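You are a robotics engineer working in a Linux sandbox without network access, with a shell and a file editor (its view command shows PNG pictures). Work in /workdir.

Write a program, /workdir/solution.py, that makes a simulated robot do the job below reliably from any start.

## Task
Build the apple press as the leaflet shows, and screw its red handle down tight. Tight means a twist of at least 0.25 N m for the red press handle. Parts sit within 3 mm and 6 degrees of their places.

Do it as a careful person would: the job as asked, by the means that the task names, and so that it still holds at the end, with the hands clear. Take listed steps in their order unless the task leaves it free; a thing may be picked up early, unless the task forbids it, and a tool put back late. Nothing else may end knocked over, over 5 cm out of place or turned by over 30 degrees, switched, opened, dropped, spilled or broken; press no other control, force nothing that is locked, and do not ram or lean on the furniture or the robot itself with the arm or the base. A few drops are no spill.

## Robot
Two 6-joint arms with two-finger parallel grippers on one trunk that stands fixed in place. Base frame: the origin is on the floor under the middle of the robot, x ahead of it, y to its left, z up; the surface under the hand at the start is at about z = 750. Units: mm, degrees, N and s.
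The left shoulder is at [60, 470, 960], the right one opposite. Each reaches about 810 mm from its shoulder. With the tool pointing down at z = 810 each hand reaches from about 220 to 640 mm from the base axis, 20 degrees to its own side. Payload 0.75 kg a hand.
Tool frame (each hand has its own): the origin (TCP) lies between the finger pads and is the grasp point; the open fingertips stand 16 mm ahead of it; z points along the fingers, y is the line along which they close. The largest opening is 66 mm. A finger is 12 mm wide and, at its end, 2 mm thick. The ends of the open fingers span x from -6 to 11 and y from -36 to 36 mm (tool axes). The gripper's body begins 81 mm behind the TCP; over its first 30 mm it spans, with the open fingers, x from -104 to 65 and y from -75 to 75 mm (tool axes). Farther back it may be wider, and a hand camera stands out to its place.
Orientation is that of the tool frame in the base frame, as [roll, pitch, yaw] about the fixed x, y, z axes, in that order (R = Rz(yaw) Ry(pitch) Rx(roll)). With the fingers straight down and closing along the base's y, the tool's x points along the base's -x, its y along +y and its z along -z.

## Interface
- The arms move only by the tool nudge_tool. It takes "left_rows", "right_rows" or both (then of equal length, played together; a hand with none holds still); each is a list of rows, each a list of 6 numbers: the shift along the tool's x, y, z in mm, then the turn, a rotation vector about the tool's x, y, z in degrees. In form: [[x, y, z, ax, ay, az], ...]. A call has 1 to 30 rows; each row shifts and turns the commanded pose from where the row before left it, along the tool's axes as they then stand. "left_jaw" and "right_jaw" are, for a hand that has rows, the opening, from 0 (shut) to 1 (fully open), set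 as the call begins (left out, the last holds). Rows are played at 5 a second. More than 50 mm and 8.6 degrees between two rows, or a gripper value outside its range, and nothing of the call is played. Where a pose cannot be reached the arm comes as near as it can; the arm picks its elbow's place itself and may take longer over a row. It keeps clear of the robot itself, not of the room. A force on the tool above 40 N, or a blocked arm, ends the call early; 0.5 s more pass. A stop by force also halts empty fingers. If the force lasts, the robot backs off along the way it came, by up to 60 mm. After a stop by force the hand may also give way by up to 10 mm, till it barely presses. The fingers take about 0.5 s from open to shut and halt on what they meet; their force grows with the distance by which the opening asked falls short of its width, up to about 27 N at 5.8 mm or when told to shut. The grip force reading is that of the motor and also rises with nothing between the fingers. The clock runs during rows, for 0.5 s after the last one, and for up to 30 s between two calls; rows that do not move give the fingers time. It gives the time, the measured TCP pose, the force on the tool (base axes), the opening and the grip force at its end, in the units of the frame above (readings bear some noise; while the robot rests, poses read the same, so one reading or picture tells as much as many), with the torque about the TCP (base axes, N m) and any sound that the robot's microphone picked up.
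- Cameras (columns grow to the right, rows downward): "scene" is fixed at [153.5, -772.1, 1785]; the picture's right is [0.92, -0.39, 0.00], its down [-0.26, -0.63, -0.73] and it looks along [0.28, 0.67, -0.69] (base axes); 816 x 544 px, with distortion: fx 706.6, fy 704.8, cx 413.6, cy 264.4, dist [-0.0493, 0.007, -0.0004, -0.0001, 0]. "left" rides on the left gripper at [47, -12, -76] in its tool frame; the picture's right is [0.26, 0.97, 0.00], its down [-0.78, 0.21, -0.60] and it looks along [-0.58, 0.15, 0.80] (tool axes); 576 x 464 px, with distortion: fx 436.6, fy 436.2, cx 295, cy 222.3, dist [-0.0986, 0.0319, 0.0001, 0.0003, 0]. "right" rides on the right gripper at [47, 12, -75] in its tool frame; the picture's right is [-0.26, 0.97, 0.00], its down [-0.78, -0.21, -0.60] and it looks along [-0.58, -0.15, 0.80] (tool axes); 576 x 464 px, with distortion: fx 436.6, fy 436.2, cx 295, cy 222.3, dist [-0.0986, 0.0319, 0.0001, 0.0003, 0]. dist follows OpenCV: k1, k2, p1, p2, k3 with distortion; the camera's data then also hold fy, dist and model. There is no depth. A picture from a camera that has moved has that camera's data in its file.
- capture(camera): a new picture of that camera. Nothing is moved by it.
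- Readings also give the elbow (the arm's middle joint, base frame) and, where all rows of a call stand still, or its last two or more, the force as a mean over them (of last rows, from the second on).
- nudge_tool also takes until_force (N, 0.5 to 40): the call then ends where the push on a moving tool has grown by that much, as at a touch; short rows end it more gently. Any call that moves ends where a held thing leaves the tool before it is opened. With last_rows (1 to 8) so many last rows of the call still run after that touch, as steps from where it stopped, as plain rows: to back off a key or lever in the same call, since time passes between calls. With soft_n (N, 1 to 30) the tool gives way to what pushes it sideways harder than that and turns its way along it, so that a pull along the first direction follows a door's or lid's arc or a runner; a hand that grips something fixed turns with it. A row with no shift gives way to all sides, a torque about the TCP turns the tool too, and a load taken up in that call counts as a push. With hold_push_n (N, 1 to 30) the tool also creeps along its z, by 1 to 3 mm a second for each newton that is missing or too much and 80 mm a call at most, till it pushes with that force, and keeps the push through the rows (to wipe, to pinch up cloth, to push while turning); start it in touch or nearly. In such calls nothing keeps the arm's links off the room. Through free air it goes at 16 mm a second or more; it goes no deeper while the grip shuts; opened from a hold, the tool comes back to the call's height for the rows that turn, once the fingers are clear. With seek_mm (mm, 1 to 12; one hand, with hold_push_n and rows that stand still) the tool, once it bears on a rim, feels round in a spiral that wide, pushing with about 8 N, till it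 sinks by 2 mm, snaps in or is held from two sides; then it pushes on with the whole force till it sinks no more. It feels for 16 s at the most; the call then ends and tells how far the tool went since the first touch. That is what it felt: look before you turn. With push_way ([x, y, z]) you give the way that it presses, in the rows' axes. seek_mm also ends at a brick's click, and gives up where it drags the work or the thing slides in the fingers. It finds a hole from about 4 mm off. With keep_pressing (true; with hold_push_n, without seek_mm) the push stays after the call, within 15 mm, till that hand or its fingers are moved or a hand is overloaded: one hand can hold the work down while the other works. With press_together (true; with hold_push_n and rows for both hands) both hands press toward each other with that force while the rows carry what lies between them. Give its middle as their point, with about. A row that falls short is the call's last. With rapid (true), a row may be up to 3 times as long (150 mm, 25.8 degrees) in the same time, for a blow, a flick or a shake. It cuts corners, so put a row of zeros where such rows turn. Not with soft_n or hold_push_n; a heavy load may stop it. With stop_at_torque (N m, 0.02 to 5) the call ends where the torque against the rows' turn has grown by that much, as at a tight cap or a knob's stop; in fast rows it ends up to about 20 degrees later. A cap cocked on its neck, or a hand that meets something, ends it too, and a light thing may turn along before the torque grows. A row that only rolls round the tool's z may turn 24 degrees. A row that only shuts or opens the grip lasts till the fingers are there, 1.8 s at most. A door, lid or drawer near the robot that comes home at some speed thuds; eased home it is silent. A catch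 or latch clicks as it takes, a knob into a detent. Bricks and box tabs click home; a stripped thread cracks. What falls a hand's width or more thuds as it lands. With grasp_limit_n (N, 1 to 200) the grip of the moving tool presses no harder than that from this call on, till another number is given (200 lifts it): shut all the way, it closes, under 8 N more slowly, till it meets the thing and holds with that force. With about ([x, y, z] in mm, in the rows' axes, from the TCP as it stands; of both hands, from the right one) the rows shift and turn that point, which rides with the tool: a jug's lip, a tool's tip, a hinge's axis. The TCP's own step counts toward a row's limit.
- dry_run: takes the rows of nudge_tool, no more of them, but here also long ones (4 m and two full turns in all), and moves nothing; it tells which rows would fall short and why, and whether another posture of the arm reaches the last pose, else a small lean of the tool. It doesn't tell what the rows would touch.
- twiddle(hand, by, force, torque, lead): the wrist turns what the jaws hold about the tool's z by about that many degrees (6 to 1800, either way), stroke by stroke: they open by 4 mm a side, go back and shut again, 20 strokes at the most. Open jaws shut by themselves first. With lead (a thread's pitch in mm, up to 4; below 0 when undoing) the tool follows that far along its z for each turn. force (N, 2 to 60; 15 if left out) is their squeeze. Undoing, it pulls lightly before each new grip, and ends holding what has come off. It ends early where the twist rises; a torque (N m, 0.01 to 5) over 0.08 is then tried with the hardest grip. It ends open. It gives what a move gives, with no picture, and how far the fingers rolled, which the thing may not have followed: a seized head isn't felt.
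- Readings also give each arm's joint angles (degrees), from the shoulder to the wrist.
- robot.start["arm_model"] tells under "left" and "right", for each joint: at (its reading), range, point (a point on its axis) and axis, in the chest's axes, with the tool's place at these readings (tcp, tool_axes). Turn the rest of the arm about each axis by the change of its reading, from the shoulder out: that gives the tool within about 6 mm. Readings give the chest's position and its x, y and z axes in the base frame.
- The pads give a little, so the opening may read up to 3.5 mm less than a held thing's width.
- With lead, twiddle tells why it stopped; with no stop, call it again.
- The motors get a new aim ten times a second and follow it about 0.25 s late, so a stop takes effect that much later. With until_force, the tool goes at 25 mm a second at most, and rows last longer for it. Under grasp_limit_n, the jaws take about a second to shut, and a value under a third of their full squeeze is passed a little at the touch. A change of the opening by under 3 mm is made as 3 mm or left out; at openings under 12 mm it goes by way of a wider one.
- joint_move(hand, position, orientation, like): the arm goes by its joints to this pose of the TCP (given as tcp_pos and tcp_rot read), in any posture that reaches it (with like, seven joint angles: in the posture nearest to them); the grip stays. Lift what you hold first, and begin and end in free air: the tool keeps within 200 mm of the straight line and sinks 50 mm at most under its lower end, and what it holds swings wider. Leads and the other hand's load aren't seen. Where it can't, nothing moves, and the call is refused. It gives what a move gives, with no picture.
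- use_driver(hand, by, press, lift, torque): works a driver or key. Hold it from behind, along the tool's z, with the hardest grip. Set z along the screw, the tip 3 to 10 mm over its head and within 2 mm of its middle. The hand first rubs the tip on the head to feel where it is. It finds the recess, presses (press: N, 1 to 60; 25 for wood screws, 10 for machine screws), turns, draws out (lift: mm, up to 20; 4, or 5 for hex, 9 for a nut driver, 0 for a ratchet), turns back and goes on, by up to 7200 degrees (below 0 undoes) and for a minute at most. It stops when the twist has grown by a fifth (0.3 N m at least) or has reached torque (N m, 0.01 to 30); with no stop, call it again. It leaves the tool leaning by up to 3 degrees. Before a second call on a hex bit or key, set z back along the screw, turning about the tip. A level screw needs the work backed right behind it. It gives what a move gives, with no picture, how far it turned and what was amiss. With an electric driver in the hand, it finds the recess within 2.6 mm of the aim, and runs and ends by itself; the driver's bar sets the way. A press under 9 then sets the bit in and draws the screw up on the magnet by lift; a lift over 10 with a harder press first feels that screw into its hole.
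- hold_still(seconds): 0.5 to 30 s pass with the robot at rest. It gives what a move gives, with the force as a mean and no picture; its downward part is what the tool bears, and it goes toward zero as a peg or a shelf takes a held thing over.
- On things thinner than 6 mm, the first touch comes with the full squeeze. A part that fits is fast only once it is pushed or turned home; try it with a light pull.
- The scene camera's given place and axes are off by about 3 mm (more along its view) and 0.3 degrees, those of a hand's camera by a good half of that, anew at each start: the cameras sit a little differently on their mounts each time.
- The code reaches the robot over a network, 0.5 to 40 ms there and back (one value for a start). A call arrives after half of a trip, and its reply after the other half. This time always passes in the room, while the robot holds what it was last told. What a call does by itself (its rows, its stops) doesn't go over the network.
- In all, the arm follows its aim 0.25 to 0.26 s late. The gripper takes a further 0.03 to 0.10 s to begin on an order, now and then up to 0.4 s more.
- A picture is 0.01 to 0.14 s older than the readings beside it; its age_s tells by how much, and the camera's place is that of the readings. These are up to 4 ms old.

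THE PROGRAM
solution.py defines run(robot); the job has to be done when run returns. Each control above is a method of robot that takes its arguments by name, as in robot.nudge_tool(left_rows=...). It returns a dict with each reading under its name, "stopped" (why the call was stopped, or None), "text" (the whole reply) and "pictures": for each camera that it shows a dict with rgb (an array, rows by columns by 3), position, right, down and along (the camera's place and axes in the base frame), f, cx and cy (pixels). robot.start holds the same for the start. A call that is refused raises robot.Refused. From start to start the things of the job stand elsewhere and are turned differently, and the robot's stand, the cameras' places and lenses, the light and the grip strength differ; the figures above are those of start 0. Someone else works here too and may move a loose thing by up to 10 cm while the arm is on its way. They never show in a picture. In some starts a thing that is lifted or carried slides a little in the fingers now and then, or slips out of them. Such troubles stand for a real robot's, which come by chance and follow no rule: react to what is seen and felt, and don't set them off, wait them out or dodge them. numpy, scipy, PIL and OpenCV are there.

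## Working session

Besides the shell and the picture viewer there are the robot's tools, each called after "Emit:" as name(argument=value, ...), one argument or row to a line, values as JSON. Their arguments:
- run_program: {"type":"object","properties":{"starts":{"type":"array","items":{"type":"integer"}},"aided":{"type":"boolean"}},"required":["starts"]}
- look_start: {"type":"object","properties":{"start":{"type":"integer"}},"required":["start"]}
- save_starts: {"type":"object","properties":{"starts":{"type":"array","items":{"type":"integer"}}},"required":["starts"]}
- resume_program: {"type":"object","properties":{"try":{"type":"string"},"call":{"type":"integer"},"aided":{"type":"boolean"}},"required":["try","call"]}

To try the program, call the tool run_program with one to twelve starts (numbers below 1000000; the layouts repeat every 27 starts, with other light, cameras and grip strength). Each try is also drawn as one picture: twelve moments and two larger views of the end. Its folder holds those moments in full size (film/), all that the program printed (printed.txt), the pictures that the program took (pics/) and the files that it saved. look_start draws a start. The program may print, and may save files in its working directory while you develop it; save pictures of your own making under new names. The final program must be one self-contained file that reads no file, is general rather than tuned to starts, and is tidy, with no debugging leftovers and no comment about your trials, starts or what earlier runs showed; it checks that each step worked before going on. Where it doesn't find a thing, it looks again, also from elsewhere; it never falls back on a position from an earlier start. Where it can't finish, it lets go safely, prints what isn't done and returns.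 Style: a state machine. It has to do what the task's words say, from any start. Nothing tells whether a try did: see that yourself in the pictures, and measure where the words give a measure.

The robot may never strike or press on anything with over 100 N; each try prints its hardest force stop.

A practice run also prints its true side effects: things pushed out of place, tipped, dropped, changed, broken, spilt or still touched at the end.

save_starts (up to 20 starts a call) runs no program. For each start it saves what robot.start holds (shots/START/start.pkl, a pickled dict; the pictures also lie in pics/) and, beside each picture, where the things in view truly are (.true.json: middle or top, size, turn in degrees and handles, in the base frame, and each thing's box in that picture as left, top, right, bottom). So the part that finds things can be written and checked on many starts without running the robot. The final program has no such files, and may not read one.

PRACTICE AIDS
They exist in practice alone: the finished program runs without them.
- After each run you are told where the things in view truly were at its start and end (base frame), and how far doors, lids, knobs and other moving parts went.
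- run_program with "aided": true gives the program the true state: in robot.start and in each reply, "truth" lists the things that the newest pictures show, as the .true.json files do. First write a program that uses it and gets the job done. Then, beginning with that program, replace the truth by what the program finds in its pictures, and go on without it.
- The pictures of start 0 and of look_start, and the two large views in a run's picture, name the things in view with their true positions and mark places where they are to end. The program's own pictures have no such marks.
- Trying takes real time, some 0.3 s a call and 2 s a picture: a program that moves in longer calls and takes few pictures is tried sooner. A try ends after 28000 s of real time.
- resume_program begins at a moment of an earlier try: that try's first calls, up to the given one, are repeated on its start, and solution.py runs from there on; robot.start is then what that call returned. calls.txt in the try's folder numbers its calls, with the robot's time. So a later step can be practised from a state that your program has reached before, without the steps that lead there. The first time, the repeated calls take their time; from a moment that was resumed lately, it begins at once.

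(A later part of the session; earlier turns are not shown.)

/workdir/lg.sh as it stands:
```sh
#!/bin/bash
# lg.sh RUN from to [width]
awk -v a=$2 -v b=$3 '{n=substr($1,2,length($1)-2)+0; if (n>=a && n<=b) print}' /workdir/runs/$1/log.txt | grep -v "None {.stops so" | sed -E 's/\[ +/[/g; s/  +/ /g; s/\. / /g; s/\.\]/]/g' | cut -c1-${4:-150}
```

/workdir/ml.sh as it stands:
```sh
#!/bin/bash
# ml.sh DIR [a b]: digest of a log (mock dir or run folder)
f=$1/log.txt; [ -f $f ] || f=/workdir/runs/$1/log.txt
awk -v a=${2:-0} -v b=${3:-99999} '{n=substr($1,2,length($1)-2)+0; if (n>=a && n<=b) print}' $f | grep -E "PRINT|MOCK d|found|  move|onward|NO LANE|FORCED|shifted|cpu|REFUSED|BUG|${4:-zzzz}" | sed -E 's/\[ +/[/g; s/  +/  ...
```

```bash
cd /workdir && for s in 25 26 12; do echo "== $s"; ./ml.sh 024_start$s; done
```

```text
== 25
[4] found s stand n501 s0.90 [483.2 132.3 761.6] yaw 0.1 tilt 0.1
[4] found s mat n169 s0.81 [439.7 133.1 761.4] yaw 0.1 tilt 0.0
[4] found s rack n1113 s0.79 [341.2 -134.7 761.3] yaw 0.0 tilt 0.1
[4] found s pan n422 s0.79 [573.2 349.1 761.4] yaw 59.6 tilt 0.1
[4] found s floor n595 s0.89 [324.1 528.4 761.9] yaw 57.4 tilt 0.0
[4] found s hoop n175 s0.97 [502.2 -72.7 761.7] yaw -4.3 tilt 0.0
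[4] found s piston n237 s0.80 [485.1 -286.7 765 ] yaw -0.6 tilt 17.0
[4] found s handle n111 s0.89 [334.1 361.8 761.7] yaw 173.6 tilt 0.0
[4] cpu 13
[43] found l pan n414 s0.85 [571.2 346.4 762.1] yaw 59.6 tilt 0.1
[43] == found seated 0 t 75.5
[43] move left pan at [571 346 762] w5 lean 42 merit 2.9 final True rest 0 to [480 130 792] [4 51 74 -34 83 -43] [-
[86] found l floor n535 s0.88 [321.5 525.3 763.2] yaw 57.5 tilt 0.1
[86] == found seated 1 t 139.2
[86] move left floor at [322 525 763] w34.8 lean 46 merit 5.7 final True rest 0 to [481 130 796] [-20 21 138 57 55 
[96] FORCED DROP floor [367 408 824]
[97] PRINT carry: forced drop
[103] found l floor n458 s0.63 [368.4 407.8 780.1] yaw -147.2 tilt 14.8
[106] found l floor n572 s0.77 [367.6 406.9 780.4] yaw -140.7 tilt 15.1
[106] == found seated 1 t 171.1
[106] move left floor at [368 407 780] w34.8 lean 46 merit 5.6 final True rest 0 to [480 129 796] [-29 12 136 54 39
[136] move left stave at [365 -24 763] w20 lean 22 merit 4.8 final True rest 0 to [525 103 797] [-65 46 60 22 66 -7
[172] move left stave at [310 -24 763] w8 lean 52 merit 2.9 final True rest 0 to [507 84 796] [-53 31 105 86 -29 11
[184] NO LANE
[184] NO LANE
[185] REFUSED joint_move it found no way there; nothing moved
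[185] REFUSED joint_move it found no way there; nothing moved
[187] REFUSED joint_move it found no way there; nothing moved
== 26
[4] found s stand n484 s0.85 [532.5 123.8 761.8] yaw 90.4 tilt 0.1
[4] found s mat n186 s0.83 [487.9 124.6 761.1] yaw -0.2 tilt 0.1
[4] found s rack n1015 s0.88 [388.6 -140.6 761 ] yaw -0.3 tilt 0.1
[4] found s pan n374 s0.79 [597.7 353.5 761.2] yaw -171.7 tilt 0.1
[4] found s floor n596 s0.89 [412.3 533.3 761.6] yaw -4.1 tilt 0.0
[4] found s hoop n175 s0.95 [519 -47.8 761.5] yaw -0.3 tilt 0.1
[4] found s piston n190 s0.86 [487.4 -275.8 761.6] yaw 0.5 tilt 0.0
[4] found s washer n82 s0.85 [414.7 126.5 761.5] yaw 1.4 tilt 0.0
[4] found s handle n106 s0.89 [417.3 328.6 761.5] yaw 91.9 tilt 0.1
[4] cpu 15
[44] cpu 7
[47] found l pan n411 s0.84 [603.3 352.9 761.1] yaw -171.4 tilt 0.1
[47] == found seated 0 t 84.7
[47] move left pan at [603 353 761] w5 lean 42 merit 5.8 final True rest 0 to [537 128 791] [5 52 71 -38 81 -50] [-
[56] PRINT grasp: the pan has left the fingers
[63] found l pan n424 s0.82 [601.3 349.8 761.6] yaw -174.4 tilt 0.3
[63] cpu 8
[66] == found seated 0 t 118.0
[66] move left pan at [601 350 762] w5 lean 42 merit 5.8 final True rest 0 to [537 128 791] [4 53 69 -36 83 -49] [-
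[77] FORCED DROP pan [588 304 845]
[78] PRINT carry: forced drop
[84] found l pan n431 s0.84 [586.6 300.7 761.4] yaw -177.4 tilt 0.1
[84] cpu 9
[86] == found seated 0 t 150.4
[86] move left pan at [587 301 761] w5 lean 42 merit 5.8 final True rest 0 to [537 127 791] [-1 52 72 -37 81 -49] [
[127] found l floor n577 s0.72 [419 531.9 761.3] yaw -4.1 tilt 0.0
[127] == found seated 1 t 202.7
[127] move left floor at [419 532 761] w34.8 lean 46 merit 5.9 final True rest 0 to [537 127 795] [-12 34 110 46 67
[139] FORCED DROP floor [472 346 821]
[140] PRINT carry: forced drop
[146] found l floor n586 s0.82 [471 344.5 779.7] yaw -132.6 tilt 16.6
[149] == found seated 1 t 239.1
[149] move left floor at [471 345 780] w34.8 lean 46 merit 5.9 final True rest 0 to [537 127 795] [-32 37 91 37 70 
[178] move left stave at [420 -26 761] w20 lean 32 merit 4.6 final True rest 0 to [581 100 796] [-63 49 57 32 62 -7
[191] FORCED DROP stave [499 9 822]
[192] PRINT carry: forced drop
[198] found l stave n119 s0.92 [578.1 16.3 771.1] yaw 94.2 tilt 89.6
[202] found s stave n46 s0.81 [780.2 -199.6 760.7] yaw 146.8 tilt 62.6
[214] found l stave n113 s0.67 [424.7 -185.8 862 ] yaw 174.8 tilt 89.9
[227] found l stave n131 s0.92 [638.9 80.1 773.2] yaw 177.5 tilt 89.9
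[229] == found seated 2 t 354.7
[229] move left stave at [363 -26 763] w20 lean 32 merit 4.2 final True rest 0 to [580 99 796] [-68 44 67 34 61 -82
[260] move left stave at [362 -71 763] w20 lean 32 merit 0.4 final True rest 0 to [561 80 796] [-70 54 46 32 70 -78
[280] FORCED DROP stave [396 -8 825]
[281] PRINT carry: forced drop
[287] found l stave n131 s0.95 [480.2 32.1 767.1] yaw -178.8 tilt 90.1
[290] == found seated 3 t 436.2
[290] move left stave at [480 32 767] w20 lean 74 merit 4.9 final True rest 0 to [490 151 796] [-58 47 72 17 54 112
[298] NO LANE
[298] NO LANE
[298] REFUSED joint_move it found no way there; nothing moved
[299] REFUSED joint_move it found no way there; nothing moved
[300] REFUSED joint_move it found no way there; nothing moved
[301] REFUSED joint_move it found no way there; nothing moved
== 12
[4] found s stand n507 s0.88 [483.2 180.1 761.1] yaw 0.2 tilt 0.1
[4] found s mat n196 s0.92 [440.3 180.7 760.5] yaw 0.2 tilt 0.1
[4] found s rack n1175 s0.76 [341.7 -84.5 760.9] yaw 0.2 tilt 0.1
[4] found s pan n381 s0.77 [506 379.4 760.7] yaw -179.2 tilt 0.1
[4] found s floor n570 s0.90 [448.7 554.9 760.7] yaw 77.5 tilt 0.0
[4] found s hoop n216 s0.91 [469.6 3.3 760.8] yaw -0.1 tilt 0.0
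[4] found s piston n191 s0.92 [483 -186.4 760.7] yaw 0.1 tilt 0.0
[4] found s washer n81 s0.97 [324.4 121 760.6] yaw -0.6 tilt 0.0
[4] found s handle n119 s0.91 [314.8 370.5 760.6] yaw 83.0 tilt 0.0
[4] cpu 13
[44] cpu 6
[47] found l pan n420 s0.80 [512.1 379.8 758.9] yaw 179.6 tilt 0.1
[47] == found seated 0 t 83.7
[47] move left pan at [512 380 759] w5 lean 42 merit 6.1 final True rest 0 to [486 179 789] [7 49 79 -24 88 -29] [-
[57] FORCED DROP pan [501 294 929]
[58] PRINT carry: forced drop
[64] found l pan n366 s0.65 [496.6 292.6 778.6] yaw 179.4 tilt 16.1
[64] cpu 5
[67] found l pan n408 s0.78 [496.9 289.2 776.9] yaw 177.7 tilt 13.0
[67] == found seated 0 t 119.0
[67] move left pan at [497 289 777] w6 lean 52 merit 5.6 final True rest 0 to [485 179 789] [-38 30 114 55 52 -139]
[81] shifted pan [-3.7 -5.7 0.1 -1.4 0.5 4.1]
[105] found l floor n562 s0.84 [455.8 552.5 758.6] yaw 76.5 tilt 0.3
[105] == found seated 1 t 172.2
[105] move left floor at [456 552 759] w34.8 lean 46 merit 5.9 final True rest 0 to [484 178 793] [-9 35 107 53 62 
[114] FORCED DROP floor [481 239 953]
[115] PRINT carry: forced drop
[121] found l floor n328 s0.82 [453.9 318.1 765.5] yaw -134.9 tilt 5.2
[124] == found seated 1 t 205.0
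[124] move left floor at [454 318 765] w34.8 lean 46 merit 6.0 final True rest 0 to [484 178 793] [-1 44 89 -44 80 
[151] found r floor n455 s0.80 [484.6 176.1 817.7] yaw -92.9 tilt 3.4
[151] PRINT lower: the floor is held up 25 mm over its place
[168] found r floor n453 s0.82 [484.4 176.9 818.2] yaw -90.6 tilt 4.7
[168] shifted floor [-4.2 -0.8 3.8 -1.4 5.8 3.5]
[168] PRINT lower: the floor is held up 26 mm over its place
[180] found r floor n456 s0.82 [484.7 175.7 817.4] yaw -92.4 tilt 4.8
[180] shifted floor [-2.5 -0.8 0.6 -1.5 6.2 1.3]
[180] PRINT lower: the floor is held up 25 mm over its place
[186] found r floor n540 s0.77 [484.1 176.6 817.1] yaw -90.6 tilt 0.5
[186] shifted floor [0.9 -0.2 24.9 0.3 0.4 -0 ]
[191] shifted floor [0.5 0.1 24.5 0.9 1.2 -1.4]
[197] found l floor n541 s0.76 [483.2 177 816.8] yaw -90.8 tilt 1.3
[197] shifted floor [-0.1 -0.9 25.1 0.1 1.1 -0.2]
[217] found r floor n354 s0.71 [484.7 175.4 815.9] yaw -93.3 tilt 5.8
[217] shifted floor [-3 -1.2 0.5 -2.1 6.5 0.6]
[217] PRINT lower: the floor is held up 25 mm over its place
[229] found r floor n363 s0.73 [484.4 175.1 815.7] yaw -91.9 tilt 4.8
[229] shifted floor [-2.4 -0.8 0.2 -1.6 5.4 1.8]
[229] PRINT lower: the floor is held up 25 mm over its place
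[235] found r floor n457 s0.73 [483.8 175.4 815.3] yaw -92.6 tilt 3.3
[235] shifted floor [1.3 -0.3 25.2 0 3 -2 ]
[242] found r floor n539 s0.69 [484 175.8 815.2] yaw -92.7 tilt 3.1
[242] shifted floor [0.9 -0.1 25 0.5 2.8 -2.1]
[248] PRINT check: the floor is not in its place
[253] found l floor n472 s0.70 [484.3 175.8 815.8] yaw -123.3 tilt 3.1
[262] found s floor n567 s0.86 [484.9 176.5 814.4] yaw -123.0 tilt 3.2
[265] == found seated 1 t 402.9
[265] move left floor at [484 176 816] w34.8 lean 46 merit 6.2 final True rest 0 to [484 177 790] [-20 47 66 -42 83
[301] move left stave at [312 26 758] w20 lean 12 merit 5.6 final True rest 0 to [529 150 790] [-64 34 80 12 61 -69
[314] FORCED DROP stave [332 39 817]
[315] PRINT carry: forced drop
[321] found l stave n127 s0.80 [331.3 36.8 775.8] yaw 173.5 tilt 1.0
[324] == found seated 2 t 484.2
[324] move left stave at [331 37 776] w20 lean 12 merit 5.5 final True rest 0 to [529 150 790] [-61 33 80 10 62 -61
[333] FORCED DROP stave [507 114 856]
[334] PRINT carry: forced drop
[340] found l stave n134 s0.93 [571.1 -18.2 761.4] yaw 112.5 tilt 89.9
[347] == found seated 2 t 514.9
[347] move left stave at [571 -20 760] w20 lean 74 merit 1.5 final True rest 0 to [484 229 790] [-39 63 41 -9 62 32
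[350] PRINT approach: no free way for the left arm
[355] == found seated 2 t 530.8
[355] move left stave at [571 -20 760] w20 lean 74 merit 1.6 final True rest 0 to [484 229 790] [-39 63 41 -9 62 32
[357] PRINT approach: no free way for the left arm
[361] == found seated 2 t 545.2
[361] move left stave at [571 -20 760] w20 lean 74 merit 1.4 final True rest 0 to [484 229 790] [-39 63 41 -9 62 32
[363] PRINT approach: no free way for the left arm
```

View /workdir/runs/024_start12/film.png

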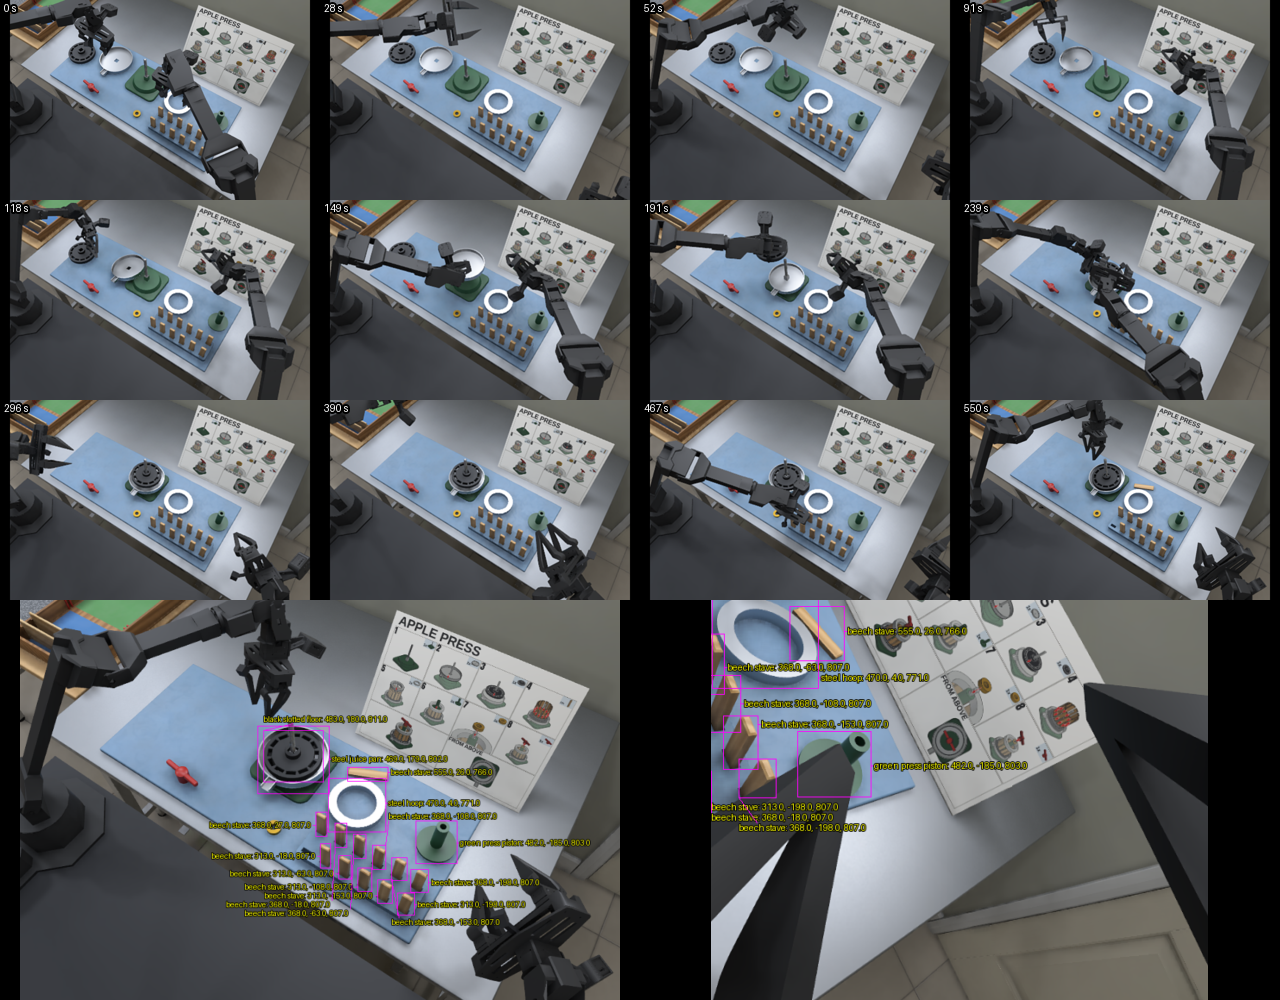

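```bash
cd /workdir && cat src/h_find.py && ./lg.sh 024_start12 115 128
```

```text
# ---------------------------------------------------------------- finding things

ROOM = np.array([220.0, 820, -480, 800])
SCAN_TURNS = {'mat': [0], 'stand': range(0, 90, 10), 'full rack': range(0, 180, 6), 'floor': (0, 10, 20),
              'handle': range(0, 180, 15)}
COCKED = (2.0, 2.0, 11.0, 8.0, 8.0, 4.0)
LIKE_TURNS = {'pan': range(0, 360, 4), 'floor': (0, 30, 60)}


class Finder:
    """Finds things whose place is not known, and how they lie."""

    def __init__(self, bench):
        self.bench = bench

    def area(self, near=None, reach=130.0):
        """The part of the table in which to look: all of it till the mat is known, then round the mat and near."""
        area = ROOM
        if self.bench.mat.T is not None:
            corners = apply(self.bench.mat.pose(), self.bench.mat.kind.shape.corners)[:, :2]
            area = np.c_[corners.min(axis=0) - (40, 120), corners.max(axis=0) + 120].ravel()
        if near is None:
            return area
        return np.clip(np.repeat(near[:2], 2) + reach * np.array([-1, 1, -1, 1]), area[[0, 0, 2, 2]] - [0, -9] * 2,
                       area[[1, 1, 3, 3]] - [9, 0] * 2)

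    def focus(self, camera):
        """The point of the table that a hand's camera faces; None for the scene camera."""
        eye = camera.pose()
        return eye[:3, 3] + eye[:3, 2] * (eye[2, 3] - TABLE) / max(0.3, -eye[2, 2]) if camera.parent else None

    def flat(self, W):
        """Whether a thing at this pose stands upright at the level of the mat."""
        return tilt_of(W) < 3 and abs(W[2, 3] - self.bench.top.T[2, 3]) < 7

    def rests(self, thing, name):
        """The ways in which a thing may stand, as poses over the room's origin."""
        rests = [self.bench.top.pose() @ turn('z', yaw) for yaw in SCAN_TURNS.get(name, [0])]
        if thing.T is not None and not self.flat(thing.pose()):
            rests.append(shift(*-thing.pose()[:2, 3]) @ thing.pose())
        return rests

    def spot(self, picture, camera, thing, area, least=0.95):
        """Scans an area of a picture for a thing that stands on the mat, and takes in its pose if it is there."""
        bench, view = self.bench, inv(camera.pose())
        name = 'full rack' if thing is bench.rack else thing.name
        kind = KINDS[name]
        others = bench.covers(view, [thing])
        paint = picture.paint(kind.colour, [body for body in others if body[0].radius < 400])
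        found = []
        for merit, W in scan(picture, view, kind, self.rests(thing, name), area, paint, others, bench.rng)[:3]:
            if merit > 0.62 and not any(best > merit + 0.3 for best, _, _ in found):
                fit, flat = self.settle(picture, view, kind, W, others)
                fit = self.orient(picture, kind, fit, LIKE_TURNS.get(name, ()), others)
                if fit.count >= 16:
                    found.append((fit.score + 0.5 * picture.share(paint, apply(fit.T, kind.core)), fit, flat))
        merit, fit, flat = max(found, key=lambda place: place[0], default=(0, None, None))
        if merit < least:
            return False
        T = inv(bench.top.pose()) @ camera.pose() @ fit.T
        if flat and self.flat(camera.pose() @ fit.T):
            thing.put(bench.top, shift(*T[:2, 3]) @ turn('z', yaw_of(T)), (20, 20, 0.25, 0.2, 0.2, 8))
        else:
            thing.put(bench.top, T, (20, 20, 5, 5, 5, 8))
        if name == 'full rack':
            self.fill_rack()
        bench.adopt(picture, camera, thing, fit)
        return True

    def retrieve(self, picture, camera, part, area, berths):
        """Looks for a part that may lie anyhow in an area, or sit in one of the places berths."""
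        bench, kind, view = self.bench, part.kind, inv(camera.pose())
        things, others = bench.things([part]), bench.covers(view, [part])
        alike = [(thing.kind.shape, view @ thing.pose(), 0) for thing in things if thing.kind.resembles(kind)]
        bodies = [(thing.kind.shape, thing.pose()) for thing in things]
        ground = Ground(bodies, area, bench.mat.pose()[2, 3] - MAT)
        guesses = [(berth.pose(), np.array(COCKED) / 2, np.eye(3), 0.08, []) for berth in berths]
        for W in rummage(picture, view, kind, ground, picture.paint(kind.colour, alike, 0.45), bench.rng)[:8]:
            guesses.append((W, np.r_[3, 3, 3, np.maximum(3 / kind.gyration / RAD, (0, 0, 10))], np.eye(3), 0.0, bodies))
            V = ground.level(kind, W)
            if V is not None:
                guesses.append((V, np.array([5, 5, 0.4, 0.3, 0.3, 8]), V[:3, :3].T, 0.06, bodies))
        paint, found = picture.paint(kind.colour), []
        for W, spread, axes, bonus, solid in guesses:
            frame = pose(kind.shape.middle, axes)
            root = adjoint(frame) * spread
            fit = search(picture, kind.shape, view @ W, root @ root.T, others, bench.rng)
            fit = self.orient(picture, kind, fit, LIKE_TURNS.get(part.name, ()), others)
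            core = apply(fit.T, kind.core)
            seen = ~np.any([shape.hides(inv(T)[:3, 3], apply(inv(T), core), -1.5) for shape, T, _ in others], axis=0)
            sunk = -bench.gaps(apply(camera.pose() @ fit.T, kind.skin)[None], np.zeros(len(kind.skin)), solid)[0]
            if fit.count >= 35 and seen.mean() > 0.3 and sunk < 4:
                found.append((fit.merit + 0.5 * picture.share(paint, core[seen]) + bonus, fit, 1.5 * spread, frame))
        merit, fit, spread, frame = max(found, key=lambda place: place[0], default=(0, None, None, None))
        if merit < 1.12:
            return False
        part.put(bench.mat, inv(view @ bench.mat.pose()) @ fit.T, spread, frame)
        bench.adopt(picture, camera, part, fit)
        return True

    def review(self, picture, camera, near, but):
        """Checks the loose parts round a place; True if one of them is found to have been moved."""
        moved = False
        for part in self.bench.parts:
            if part is not but and part.parent in (self.bench.top, self.bench.mat):
                was = part.pose()[:3, 3]
                if norm((was - near)[:2]) < 170 + part.kind.shape.radius and not self.bench.measure(picture, camera, part).good:
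                    self.spot(picture, camera, part, self.area(was), 1.15)
                    moved = moved or norm(part.pose()[:3, 3] - was) > 6
        return moved

    def tour(self, near=None):
        """Pictures of the table, each with its camera: of a likely place, then of all, then of piece by piece."""
        bench = self.bench
        area = self.area()
        spots = [np.array([x, y, TABLE]) for x in np.arange(area[0] + 80, area[1] - 60, 150)
                 for y in np.arange(area[2] + 130, area[3] - 60, 160)]
        if near is not None:
            near = np.r_[near[:2], TABLE]
            spots = [near] + sorted(spots + [near], key=lambda spot: norm(spot - near))
        for k, spot in enumerate(spots):
            if k == (near is not None):
                for rank in range(2):
                    for arm in bench.arms:
                        bench.park(arm, rank)
                    yield bench.shoot(bench.scene), bench.scene
            camera = bench.overlook(spot)
            if camera:
                yield bench.look(camera), camera

    def fill_rack(self):
        for stave, hole in zip(self.bench.staves, HOLES):
            stave.put(self.bench.rack, hole, IN_SLOT)

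    def leanings(self, kind, W):
        """The ways in which a part near W may hang over the mat's edge."""
        mat = self.bench.mat
        if mat.T is None or not kind.holds:
            return
        T, size = inv(mat.pose()) @ W, mat.kind.shape.corners.max(axis=0)
        for axis in (0, 1):
            out = np.eye(3)[axis] * np.sign(T[axis, 3])
            if T[:3, 3] @ out > size[axis] - 22:
                for tilt in (0, 7, 14, 22, 32, 44):
                    L = small(np.r_[0, 0, 0, tilt * np.cross(UP, out)]) @ (turn('z', yaw_of(T)) if tilt_of(T) < 50 else pose(R=T[:3, :3]))
                    yield mat.pose() @ shift(*T[:2, 3], -MAT - apply(L, kind.shape.corners)[:, 2].min()) @ L

    def settle(self, picture, view, kind, W, others):
        """The best fit of a thing found near W, and whether it stands flat on the mat."""
        def attempt(V, spread):
            return search(picture, kind.shape, view @ V, np.diag(np.square(spread)), others, self.bench.rng)

        best, flat, mat = attempt(W, (3, 3, 1.5, 0.6, 0.6, 6) if self.flat(W) else (3, 3, 3, 4, 4, 4)), True, self.bench.mat
        eye, seen = inv(view)[:3, 3], apply(W, kind.shape.middle)
        for V in self.leanings(kind, W):
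            middle = apply(V, kind.shape.middle)
            V = pose(eye + (seen - eye) * (middle[2] - eye[2]) / (seen[2] - eye[2]) - middle) @ V
            if tilt_of(V) < 50 and unit(eye - middle) @ V[:3, 2] < 0.2:
                continue
            fit = attempt(V, (4, 4, 2, 4, 4, 8))
            sunk = -mat.kind.shape.distance(apply(inv(view @ mat.pose()) @ fit.T, kind.shape.corners)).min()
            if fit.count >= 16 and fit.merit - 0.03 * max(0, sunk - 1.5) > best.merit + 0.05 * flat:
                best, flat = fit, False
        return best, flat

    @staticmethod
    def orient(picture, kind, fit, turns, others):
        """Of the turns that leave a part looking much the same, the one that fits best."""
        def support(degrees):
            contour = Contour(picture, kind.shape, fit.T @ turn('z', degrees), others)
            return (contour.offsets(2.0)[1] - 0.5).sum() if len(contour) else -np.inf

        if not turns or fit.count < 16:
            return fit
        T = fit.T @ turn('z', max(turns, key=support))
        return Fit(picture, kind.shape, T, np.diag(np.square([2, 2, 1, 0.5, 0.5, 4])), others, T)
[115] PRINT carry: forced drop
[115] == recover seated 1 t 191.8
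[115] == persist seated 1 t 191.8
[116] jaws l 0.0 -> 0.0
[117] glide l miss [0.3 -0.7 -0 ] [-0.6 0.5 0.2] F [0 0 -3] w0.0
[117] == search seated 1 t 195.5
[118] swing l [-37 20 81 -7 91 -20] miss [-0.1 -0 0.2 0 -0.1 -0.1] w0.0
[119] jaws l 66.0 -> 65.5
[121] see l pan n392 s0.78 u5 d305 OK off [0.9 -0.3 -0.7 0.1 -0.1 -0.7] sd [0.8 0.9 0.9 0.4 0.4 0.4]
[121] see l stand n159 s0.85 u8 d333 OK off [1.5 -0.2 -0.5 -0.1 -0.3 -0 ] sd [0.6 0.6 0.7 0.3 0.3 0.2]
[121] found l floor n328 s0.82 [453.9 318.1 765.5] yaw -134.9 tilt 5.2
[121] == inspect seated 1 t 199.9
[122] swing l [-3 43 69 -13 104 66] miss [0.1 -0.1 0.2 -0.1 -0 -0.3] w65.5
[124] see l pan n271 s0.79 u2 d320 OK off [0.4 0.3 -0.5 0.2 -0.2 0.1] sd [0.7 0.7 0.8 0.3 0.3 0.3]
[124] see l stand n130 s0.58 u3 d335 BAD off [-0.2 0.5 0.5 0.3 0.1 -0 ] sd [0.5 0.7 0.6 0.3 0.2 0.2]
[124] see l handle n22 s0.97 u1 d261 OK off [-0.9 0.6 0 0 -0.1 0.1] sd [1.3 1 0.7 0.3 0.3 0.4]
[124] see l floor n554 s0.76 u5 d227 OK off [-1.1 0 -0.6 0.3 0.7 -0.1] sd [0.6 0.4 0.9 0.4 0.5 0.3]
[124] == found seated 1 t 205.0
[124] == plan seated 1 t 205.0
[124] move left floor at [454 318 765] w34.8 lean 46 merit 6.0 final True rest 0 to [484 178 793] [-1 44 89 -44 80 141] [-21 32 105 -72 38 113]
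[124] == approach seated 1 t 205.0
[125] swing l [3 43 84 -42 86 139] miss [-0 0.2 0.1 -0.1 -0 0.2] w65.5
[127] see l pan n182 s0.81 u4 d269 OK off [-0.3 0.9 -0.3 0.1 0.2 -0.1] sd [0.7 0.7 0.7 0.3 0.2 0.3]
[127] see l stand n119 s0.66 u2 d276 OK off [-0.4 -0.7 0.2 -0 0.1 0 ] sd [0.5 0.7 0.3 0.3 0.2 0.3]
[127] see l floor n366 s0.65 u2 d152 OK off [-0.3 -0.3 0.2 0.1 -0.1 -0 ] sd [0.6 0.4 0.4 0.2 0.3 0.3]
[127] see l handle nothing
[127] == grasp seated 1 t 209.2
[128] jaws l 54.8 -> 54.5
```

```bash
cd /workdir && cat src/g_bench.py
```

```text
# ---------------------------------------------------------------- the bench: looking and keeping clear

PARTS = ['pan', 'floor'] + ['stave'] * 12 + ['hoop', 'piston', 'washer', 'handle']
PARKS = [np.array([waist, -64, 156, 0, 38, 0.0]) for waist in (0, -65, 65)]
PLATFORM = Shape().solid(box(-400, 208, -620, 620, 600, 838))
for x, y, _ in SHOULDERS.values():
    PLATFORM.solid(circle(78, 800, 8) + (x, y, 0), circle(78, 925, 8) + (x, y, 0))
TABLE_TOP = Shape().solid(box(200, 1100, -900, 900, -200, 0))
LEAFLET = Shape().solid(box(190, 500, -600, 130, -MAT, 0), box(290, 500, -600, 130, 280, 281))
NEXT_TABLE = Shape().solid(box(-210, 600, 580, 1100, -MAT, 95))
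MARGIN, TABLE_EDGE = 20.0, -200.0
IN_SLOT = (0.4, 0.4, 0.4, 1.0, 0.8, 1.2)


class Bench:
    """The arms, cameras and things, as far as they are known."""

    def __init__(self, robot):
        self.robot, self.belief, self.rng = robot, Belief(), np.random.default_rng(0)
        self.arms = [Arm(side, robot, self.belief, self.take) for side in ('left', 'right')]
        self.left, self.right = self.arms
        self.lenses = {name: Picture(data) for name, data in robot.start['pictures'].items()}
        self.casts = {name: np.zeros(2) for name in self.lenses}
        self.scene = Thing(self.belief, 'scene')
        self.scene.put(None, self.lenses['scene'].told, (3, 3, 5, 0.3, 0.3, 0.3))
        self.top, self.mat, self.stand, self.rack = (Thing(self.belief, name) for name in ('top', 'mat', 'stand', 'rack'))
        self.top.put(None, shift(z=TABLE + MAT), (0, 0, 3, 0.05, 0.05, 0))
        self.parts = [Thing(self.belief, name) for name in PARTS]
        self.pan, self.floor, *self.staves, self.hoop, self.piston, self.washer, self.handle = self.parts

    def take(self, reply):
        for arm in self.arms:
            arm.take(reply)

    def other(self, arm):
        return self.right if arm is self.left else self.left

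    def things(self, but=()):
        return [thing for thing in [self.mat, self.stand, self.rack] + self.parts
                if thing.T is not None and thing not in but]

    def vacant(self, parent, but=None):
        """The holes of the rack, or the slots of the floor, in which no stave stands."""
        feet = [stave.pose()[:3, 3] for stave in self.staves if stave.parent is parent and stave is not but]
        return [T for T in (HOLES if parent is self.rack else SLOTS)
                if all(norm(foot - (parent.pose() @ T)[:3, 3]) > 10 for foot in feet)]

    # ------------------------------------------------------------ looking

    def shoot(self, camera):
        """A picture, its colours balanced by the mat or, before that is found, by its brightest parts."""
        self.take(self.robot.hold_still(seconds=0.5))
        picture = Picture(self.robot.capture(camera=camera.name)['pictures'][camera.name])
        hues = picture.hues()
        if self.mat.T is None:
            light = picture.smooth.sum(axis=2)
            self.casts[camera.name] = np.median(hues[light >= np.percentile(light, 85)], axis=0)
        else:
            casts = hues.reshape(-1, 2)[::7] - MAT_HUE
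            casts = casts[norm(casts - self.casts[camera.name], axis=1) < 0.1]
            if len(casts) > hues.size / 14 * 0.15:
                self.casts[camera.name] = np.median(casts, axis=0)
        picture.cast = self.casts[camera.name]
        return picture

    def covers(self, view, but=(), bodies=None):
        """What may hide a thing, in the frame of a camera (view: room to camera)."""
        if bodies is None:
            bodies = self.left.bodies() + self.right.bodies()
        found = [(thing.kind.shape, view @ thing.pose(), 0.6) for thing in self.things(but)]
        for shape, T in bodies:
            if shape.distance(inv(view @ T)[None, :3, 3])[0] > 4:
                found.append((shape, view @ T, 1.2))
        return found

    def prior(self, camera, thing):
        """A thing's pose in a camera, its sensitivity and its spread, with a floor for the shapes' faults."""
        T, H = self.belief.relative(thing, camera)
        at = adjoint(inv(T)) @ adjoint(pose(apply(T, thing.kind.shape.middle)))
        floor = np.square(np.r_[np.array([0.5, 0.5, 2.0]) * max(0.25, norm(T[:3, 3]) / 1000), 0.25, 0.25, 0.1])
        slender = np.diag([0, 0, 0, 0, 0, 9.0 * (thing.name == 'stave')])
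        return T, H, H @ self.belief.P @ H.T + at @ np.diag(floor) @ at.T + slender

    def fit(self, picture, camera, thing):
        T, _, prior = self.prior(camera, thing)
        return search(picture, thing.kind.shape, T, prior, self.covers(inv(camera.pose()), [thing]), self.rng)

    def measure(self, picture, camera, thing, least=0.55, fewest=16):
        """Fits a thing where it is believed to be, and learns from a good fit."""
        fit = self.fit(picture, camera, thing)
        fit.good = fit.count >= fewest and fit.score >= least and fit.surprise < 40
        if fit.good:
            self.belief.learn(*self.prior(camera, thing)[1:], fit)
        return fit

    def track(self, picture, camera, thing, spread, frame=np.eye(4), fewest=16):
        """Measures a thing that may have shifted by this spread; that is believed only if it fits clearly better so."""
        T, _, prior = self.prior(camera, thing)
        root, others = adjoint(frame) * spread, self.covers(inv(camera.pose()), [thing])
        near, far = (search(picture, thing.kind.shape, T, P, others, self.rng) for P in (prior, prior + root @ root.T))
        far.good = far.count >= 36 and far.score > max(0.66, near.score + 0.07 * (near.count > 0 and near.surprise < 25))
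        if not far.good:
            return self.measure(picture, camera, thing, fewest=fewest)
        thing.loosen(spread, frame)
        self.adopt(picture, camera, thing, far)
        return far

    def adopt(self, picture, camera, thing, found):
        """Learns from a thing that a fit has found."""
        T, H, prior = self.prior(camera, thing)
        fit = Fit(picture, thing.kind.shape, T, prior, self.covers(inv(camera.pose()), [thing]), found.T, (1.5, 1, 1))
        if fit.count:
            self.belief.learn(H, prior, fit)

    def look(self, camera):
        """Takes a picture and sets the camera's pose right by the fixed things in it."""
        picture = self.shoot(camera)
        for mark in [part for part in (self.pan, self.floor) if part.seated] + [self.rack, self.stand]:
            if mark.T is not None and len(self.contour(picture, camera.pose(), mark)) > 70:
                fit = self.measure(picture, camera, mark, 0.62)
                if fit.score > 0.7 and not fit.good and camera.parent:
                    camera.parent.doubt()
                    self.measure(picture, camera, mark, 0.7)
        return picture

    def contour(self, lens, eye, thing, W=None, bodies=None):
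        view = inv(eye)
        return Contour(lens, thing.kind.shape, view @ (thing.pose() if W is None else W),
                       self.covers(view, [thing], bodies))

    # ------------------------------------------------------------ keeping clear

    def obstacles(self, but=()):
        found = [(PLATFORM, np.eye(4))] + [(thing.kind.shape, shift(z=-1.5 * (thing is self.mat)) @ thing.pose())
                                           for thing in self.things(but)]
        if self.mat.T is None:
            return found + [(TABLE_TOP, shift(x=100, z=TABLE + MAT + SPINDLE))]
        mat = self.mat.pose()
        return found + [(TABLE_TOP, shift(z=mat[2, 3] - MAT - 1.5)), (LEAFLET, mat), (NEXT_TABLE, mat)]

    @staticmethod
    def gaps(points, radii, obstacles, most=30.0):
        """For each row of balls, the least distance to the obstacles, up to most."""
        least = np.full(len(points), most)
        lows, highs = points - (radii + most)[:, None], points + (radii + most)[:, None]
        for shape, T in obstacles:
            corners = apply(T, shape.corners)
            low, high = corners.min(axis=0), corners.max(axis=0)
            rows = np.flatnonzero(((highs.max(axis=1) > low) & (lows.min(axis=1) < high)).all(axis=1))
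            i, j = np.nonzero(((highs[rows] > low) & (lows[rows] < high)).all(axis=2))
            for first in range(0, len(i), 20000):
                a, b = rows[i[first:first + 20000]], j[first:first + 20000]
                np.minimum.at(least, a, shape.distance(apply(inv(T), points[a, b])) - radii[b])
        return least

    def clearance(self, arm, q, obstacles, opening=None, held=None, most=30.0):
        """The least distance of the arm, and of what it holds, from the obstacles at each posture."""
        links, half = frames(arm.side, q), (arm.opening if opening is None else opening) / 2
        skin = [points + (0, sign * half, 0) for sign, points in FINGER_SKINS.items()]
        if held is not None:
            skin.append(apply(held.T, held.kind.skin))
        sets = [(5, np.pad(np.vstack(skin), ((0, 0), (0, 1))))] + [(k, np.array(b, float)) for k, b in BALLS.items()]
        points = np.concatenate([apply(links[:, k], balls[:, :3]) for k, balls in sets], axis=1)
        return self.gaps(points.astype(np.float32), np.concatenate([b[:, 3] for _, b in sets]), obstacles, most)

    def way_out(self, part, lift):
        """The least shift sideways after which a part can be lifted clear of the pan."""
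        ways = np.vstack([np.zeros(3)] + [circle(r, 4, 12) for r in (12, 24, 36, 48)])
        if not self.pan.seated or part.pose()[2, 3] > self.pan.pose()[2, 3]:
            return ways[0]
        path = np.concatenate([ways[:, None] * [[0.5], [1]], ways[:, None] + np.arange(6, lift + 1, 6)[:, None] * UP], axis=1)
        skin = apply(part.pose(), part.kind.skin)
        others = [(thing.kind.shape, thing.pose()) for thing in self.things([part, self.mat, self.rack])]
        gaps = self.gaps((path[:, :, None] + skin).reshape(-1, len(skin), 3), np.zeros(len(skin)), others, 3)
        gaps = gaps.reshape(len(ways), -1).min(axis=1)
        return ways[0 if gaps[0] > 0 else gaps.argmax()]

    def route(self, arm, goal, direct=True):
        """Postures to go through, straight by the joints from each to the next; None if there are none."""
        obstacles = self.obstacles([arm.held]) + self.other(arm).bodies()

        def room(q):
            return self.clearance(arm, q, obstacles, held=arm.held)

        def passable(a, b):
            sweep = np.abs(b - a) @ np.array([750, 750, 520, 240, 240, 140]) * RAD
            q = np.linspace(a, b, int(sweep / 24) + 3)
            p, gaps = tool_at(arm.side, q)[:, :3, 3], room(q)
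            need = np.minimum(gaps[0] - 2 + 0.2 * norm(p - p[0], axis=1), gaps[-1] - 2 + 0.2 * norm(p - p[-1], axis=1))
            bulge = norm(p - np.linspace(p[0], p[-1], len(p)), axis=1).max()
            return (gaps >= np.minimum(need, MARGIN)).all() and bulge < 170 and p[:, 2].min() > p[[0, -1], 2].min() - 35

        nodes, verdicts = [arm.q, goal], {} if direct else {(0, 1): False}
        for attempt in range(8):
            while True:
                steps = np.array(nodes)[:, None] - np.array(nodes)
                cost = norm(steps * [1.5, 1.5, 1.2, 0.4, 0.5, 0.25], axis=2) + 15
                for (a, b), verdict in verdicts.items():
                    cost[a, b] = cost[b, a] = cost[a, b] * (0.8 if verdict else 0)
                before, chain = dijkstra(cost, indices=0, return_predecessors=True)[1], [1]
                if before[1] < 0 or len(verdicts) > 40 * (attempt + 1):
                    break
                while chain[0] != 0:
                    chain.insert(0, before[chain[0]])
                for edge in (tuple(sorted(pair)) for pair in zip(chain, chain[1:])):
                    if edge not in verdicts:
                        verdicts[edge] = passable(nodes[edge[0]], nodes[edge[1]])
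                    if not verdicts[edge]:
                        break
                else:
                    return [nodes[k] for k in chain[1:]]
            nodes += [q for q in self.detours(arm, goal, attempt) if arm.slack(q) > 0 and room(q[None])[0] > MARGIN]
        return None

    def detours(self, arm, goal, attempt):
        """Postures that a route may go by: above and behind its ends, and drawn back between them."""
        for end in (arm.q, goal):
            T = tool_at(arm.side, end)
            if attempt == 0:
                ways = [shift(z=70) @ T, shift(z=150) @ T @ shift(z=-30), T @ shift(z=-70)]
            else:
                ways = [pose(self.rng.normal(0, 50, 3) + 80 * UP) @ T @ shift(z=-40) for _ in range(3)]
            yield from (joints_like(arm.side, way, end) for way in ways)
        for share in (0, 0.5, 1):
            q = arm.q + share * (goal - arm.q) + self.rng.normal(0, 8, 6) * min(attempt, 3)
            yield q + np.r_[0, (np.array([-30, 105]) - q[1:3]) * self.rng.uniform(0.4, 1), 0, 0, 0]

    def lane(self, arm, goal):
        """Postures that carry a held part to a goal, low and away from the table's edge; None if there are none."""
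        if goal[4] * arm.q[4] < 0:
            return None
        part, mat = arm.held, self.mat.pose()
        middle = apply(part.T, part.kind.shape.middle)
        a, b = apply(arm.pose(), middle), apply(tool_at(arm.side, goal), middle)
        stations = np.linspace(0, 1, int(max(norm((b - a)[:2]) / 22, np.abs(goal - arm.q).max() / 12)) + 2)
        levels = np.union1d([a[2], b[2]], np.arange(min(a[2], b[2]), max(a[2], b[2]) + 130, 22))
        grid = np.meshgrid(stations, np.arange(-88, 89, 22), levels, indexing='ij')
        along, aside, z = (axis.reshape(-1, 1) for axis in grid)
        points = np.c_[(a + along * (b - a) + aside * unit(np.cross(UP, b - a)))[:, :2], z]
        first, last = (np.argmin(norm(points - end, axis=1) + np.abs(along[:, 0] - s)) for s, end in enumerate((a, b)))
        like = arm.q + along * (goal - arm.q)
        tools = tool_at(arm.side, like)
        tools[:, :3, 3] = points - tools[:, :3, :3] @ middle
        q = joints_like(arm.side, tools, like)
        room, gaps = arm.slack(q), np.full(len(q), -99.0)
        able = room >= min(2, room[first], room[last])
        gaps[able] = self.clearance(arm, q[able], self.obstacles([part]) + self.other(arm).bodies(), held=part, most=26)
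        needs = [gaps[end] - 2 + 0.25 * norm((points - points[end])[:, :2], axis=1) for end in (first, last)]
        able &= gaps >= np.minimum(np.min(needs, axis=0), 12)
        risk = (1 + (points[:, 2] - mat[2, 3]) / 80 + np.maximum(0, 1 - (points[:, 0] - mat[0, 3] - TABLE_EDGE) / 110) * 6
                + 3 * ((26 - gaps) / 12) ** 2)
        i, j = cKDTree(np.argwhere(np.ones(grid[0].shape))).query_pairs(1, p=np.inf, output_type='ndarray').T
        joined = able[i] & able[j] & (np.abs(q[i] - q[j]).max(axis=1) < 30)
        i, j = i[joined], j[joined]
        costs = csr_matrix(((norm(points[i] - points[j], axis=1) + 6) * (risk[i] + risk[j]), (i, j)), (len(q), len(q)))
        before, chain = dijkstra(costs, False, last, True)[1], [first]
        while before[chain[-1]] >= 0:
            chain.append(before[chain[-1]])
        return q[chain[1:]] if chain[-1] == last else None

    def travel(self, arm, goal, ahead=()):
        """Takes an arm through free air to a posture. The other arm, if empty, makes way, also for the postures ahead."""
        other = self.other(arm)
        if self.clearance(arm, np.array([goal, *ahead]), other.bodies(), WIDEST, arm.held).min() < MARGIN + 5 and not other.held:
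            self.park(other)
        if np.abs(goal - arm.q).max() < 0.5:
            return
        for attempt in range(2 * bool(arm.held)):
            lane = self.lane(arm, goal)
            if lane is not None:
                return arm.follow(lane)
            self.park(other)
        for attempt in range(3):
            route = self.route(arm, goal, direct=not attempt)
            if route is None and not self.parked(other) and not other.held:
                self.park(other)
                route = self.route(arm, goal)
            try:
                for q in route or ():
                    arm.swing(q)
            except self.robot.Refused:
                continue
            if route:
                return
        raise Trouble(f'no free way for the {arm.side} arm')

    def parked(self, arm):
        return arm.q[1] < -50

    def park(self, arm, rank=None):
        """Folds an arm up; with rank 0, 1, ... the way that leaves the scene camera its best, next best, ... view."""
        def hidden(q):
            spots = np.stack(np.meshgrid(np.arange(260, 720, 30), np.arange(-380, 720, 30), [TABLE]), -1).reshape(-1, 3)
            eye = self.scene.T[:3, 3]
            return np.any([shape.hides(apply(inv(T), eye), apply(inv(T), spots), 5) for shape, T in arm.bodies(q)], 0).sum()

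        if rank is not None:
            self.travel(arm, sorted(PARKS, key=hidden)[rank])
        elif not self.parked(arm):
            goal = np.r_[np.clip(arm.q[0], -30, 30), -55, 145, arm.q[3:]]
            if self.clearance(arm, goal[None], self.obstacles([arm.held]), held=arm.held)[0] < 28 or abs(goal[4]) > 70:
                goal = PARKS[0]
            self.travel(arm, goal)

    # ------------------------------------------------------------ where to look from

    def outlooks(self, arm, point, distances, downs, avoid=()):
        """Free postures in which a hand's camera faces a point, and what it costs to go to each."""
        around, down, roll = (a.ravel() + self.rng.uniform(-4, 4) for a in np.meshgrid(
            np.arange(0, 360, 15.0), downs, np.arange(0, 360, 30.0)))
        aims = pose(point) @ turn('z', around) @ turn('y', 90 + down) @ turn('z', roll)
        tools = np.concatenate([aims @ shift(z=-d) @ turn('x', 2.0) @ inv(arm.camera.T) for d in distances])
        q = np.concatenate([joints_for(arm.side, tools, flip) for flip in (False, True)])
        q = self.rng.permutation(q[(arm.slack(q) > 4) & (np.abs(q[:, 3]) < 120)])[:260]
        q = q[self.clearance(arm, q, self.obstacles() + list(avoid), WIDEST) > MARGIN + 6] if len(q) else q
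        strain = [max(0, arm.torques(posture)[0][1] - arm.HEAVY) for posture in q]
        return q, norm((q - arm.q) * [1, 1, 1, 0.5, 0.5, 0.3], axis=1) ** 0.5 / 40 + 0.8 * np.array(strain)

    def viewpoint(self, arm, cases, distances, avoid=(), unlike=()):
        """The posture from which a hand's camera tells most.

        cases are (thing, its pose, the other arm's bodies then); avoid are more bodies to keep
        clear of; unlike are earlier postures to differ from.
        """
        middle = np.mean([apply(W, thing.kind.shape.middle) for thing, W, _ in cases], axis=0)
        avoid = list(avoid) + [body for _, _, bodies in cases for body in bodies]
        q, costs = self.outlooks(arm, middle, distances, (22, 36, 50, 64, 78), avoid)
        if not len(q):
            return None
        if self.clearance(arm, arm.q[None], self.obstacles() + avoid, WIDEST)[0] > MARGIN + 6:
            q, costs = np.vstack([arm.q, q]), np.r_[0, costs]
        for earlier in unlike:
            costs += 2.5 * np.exp(-(norm(q[:, 3:] - earlier[3:], axis=1) / 90) ** 2)
            costs += 1.5 * np.exp(-(norm(tool_at(arm.side, q)[:, :3, 3] - tool_at(arm.side, earlier)[:3, 3], axis=1) / 110) ** 2)
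        known = {thing: inv(self.belief.P[np.ix_(thing.rows, thing.rows)] * (thing.parent in self.arms) + np.eye(6) * 2)
                 for thing, _, _ in cases}
        order = np.argsort(costs + 0.4 * self.rng.random(len(q)) * (costs > 0))[:45]
        for k in order:
            eye, fingers = tool_at(arm.side, q[k]) @ arm.camera.T, arm.bodies(q[k], WIDEST)[:2]
            for thing, W, bodies in cases:
                across = self.contour(self.lenses[arm.side], eye, thing, W, fingers + bodies).across
                information = across.T @ across / Fit.NOISE ** 2 / max(1.0, len(across) / 60)
                spread = np.diag(inv(information * (len(across) > 20) + known[thing]))
                costs[k] += np.log(spread @ [1, 1, 0.5, 0.4, 0.4, 0.4 * (thing.kind.period != ROUND)] + 0.15) / len(cases)
                costs[k] -= 0.4 * np.log(len(across) + 10) / len(cases)
        return q[order[costs[order].argmin()]]

    def view(self, arm, thing, distances, unlike=()):
        """Takes a hand's camera to a good view of a thing; False if it has none."""
        q = self.viewpoint(arm, [(thing, thing.pose(), [])], distances, unlike=unlike)
        if q is not None:
            self.visit(arm, q)
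        return q is not None

    def nearer(self, point):
        return min(self.arms, key=lambda arm: norm(point - SHOULDERS[arm.side]))

    def overlook(self, point, distances=(280, 340)):
        """Takes the nearer hand's camera steeply over a point, and gives it; None if it cannot get there."""
        arm = self.nearer(point)
        q, costs = self.outlooks(arm, point, distances, (56, 68, 80))
        if not len(q):
            return None
        if norm((self.other(arm).pose()[:3, 3] - point)[:2]) < 200:
            self.park(self.other(arm))
        self.visit(arm, q[(costs + 0.3 * self.rng.random(len(q))).argmin()])
        return arm.camera

    def visit(self, arm, q, opening=WIDEST, ahead=()):
        """Takes an empty hand to a posture; its jaws close before the way and open after it."""
        self.open(arm, min(opening, arm.opening))
        self.travel(arm, q, ahead)
        self.open(arm, opening)

    def open(self, arm, opening):
        if abs(arm.opening - opening) > 2:
            arm.jaws(opening)
```

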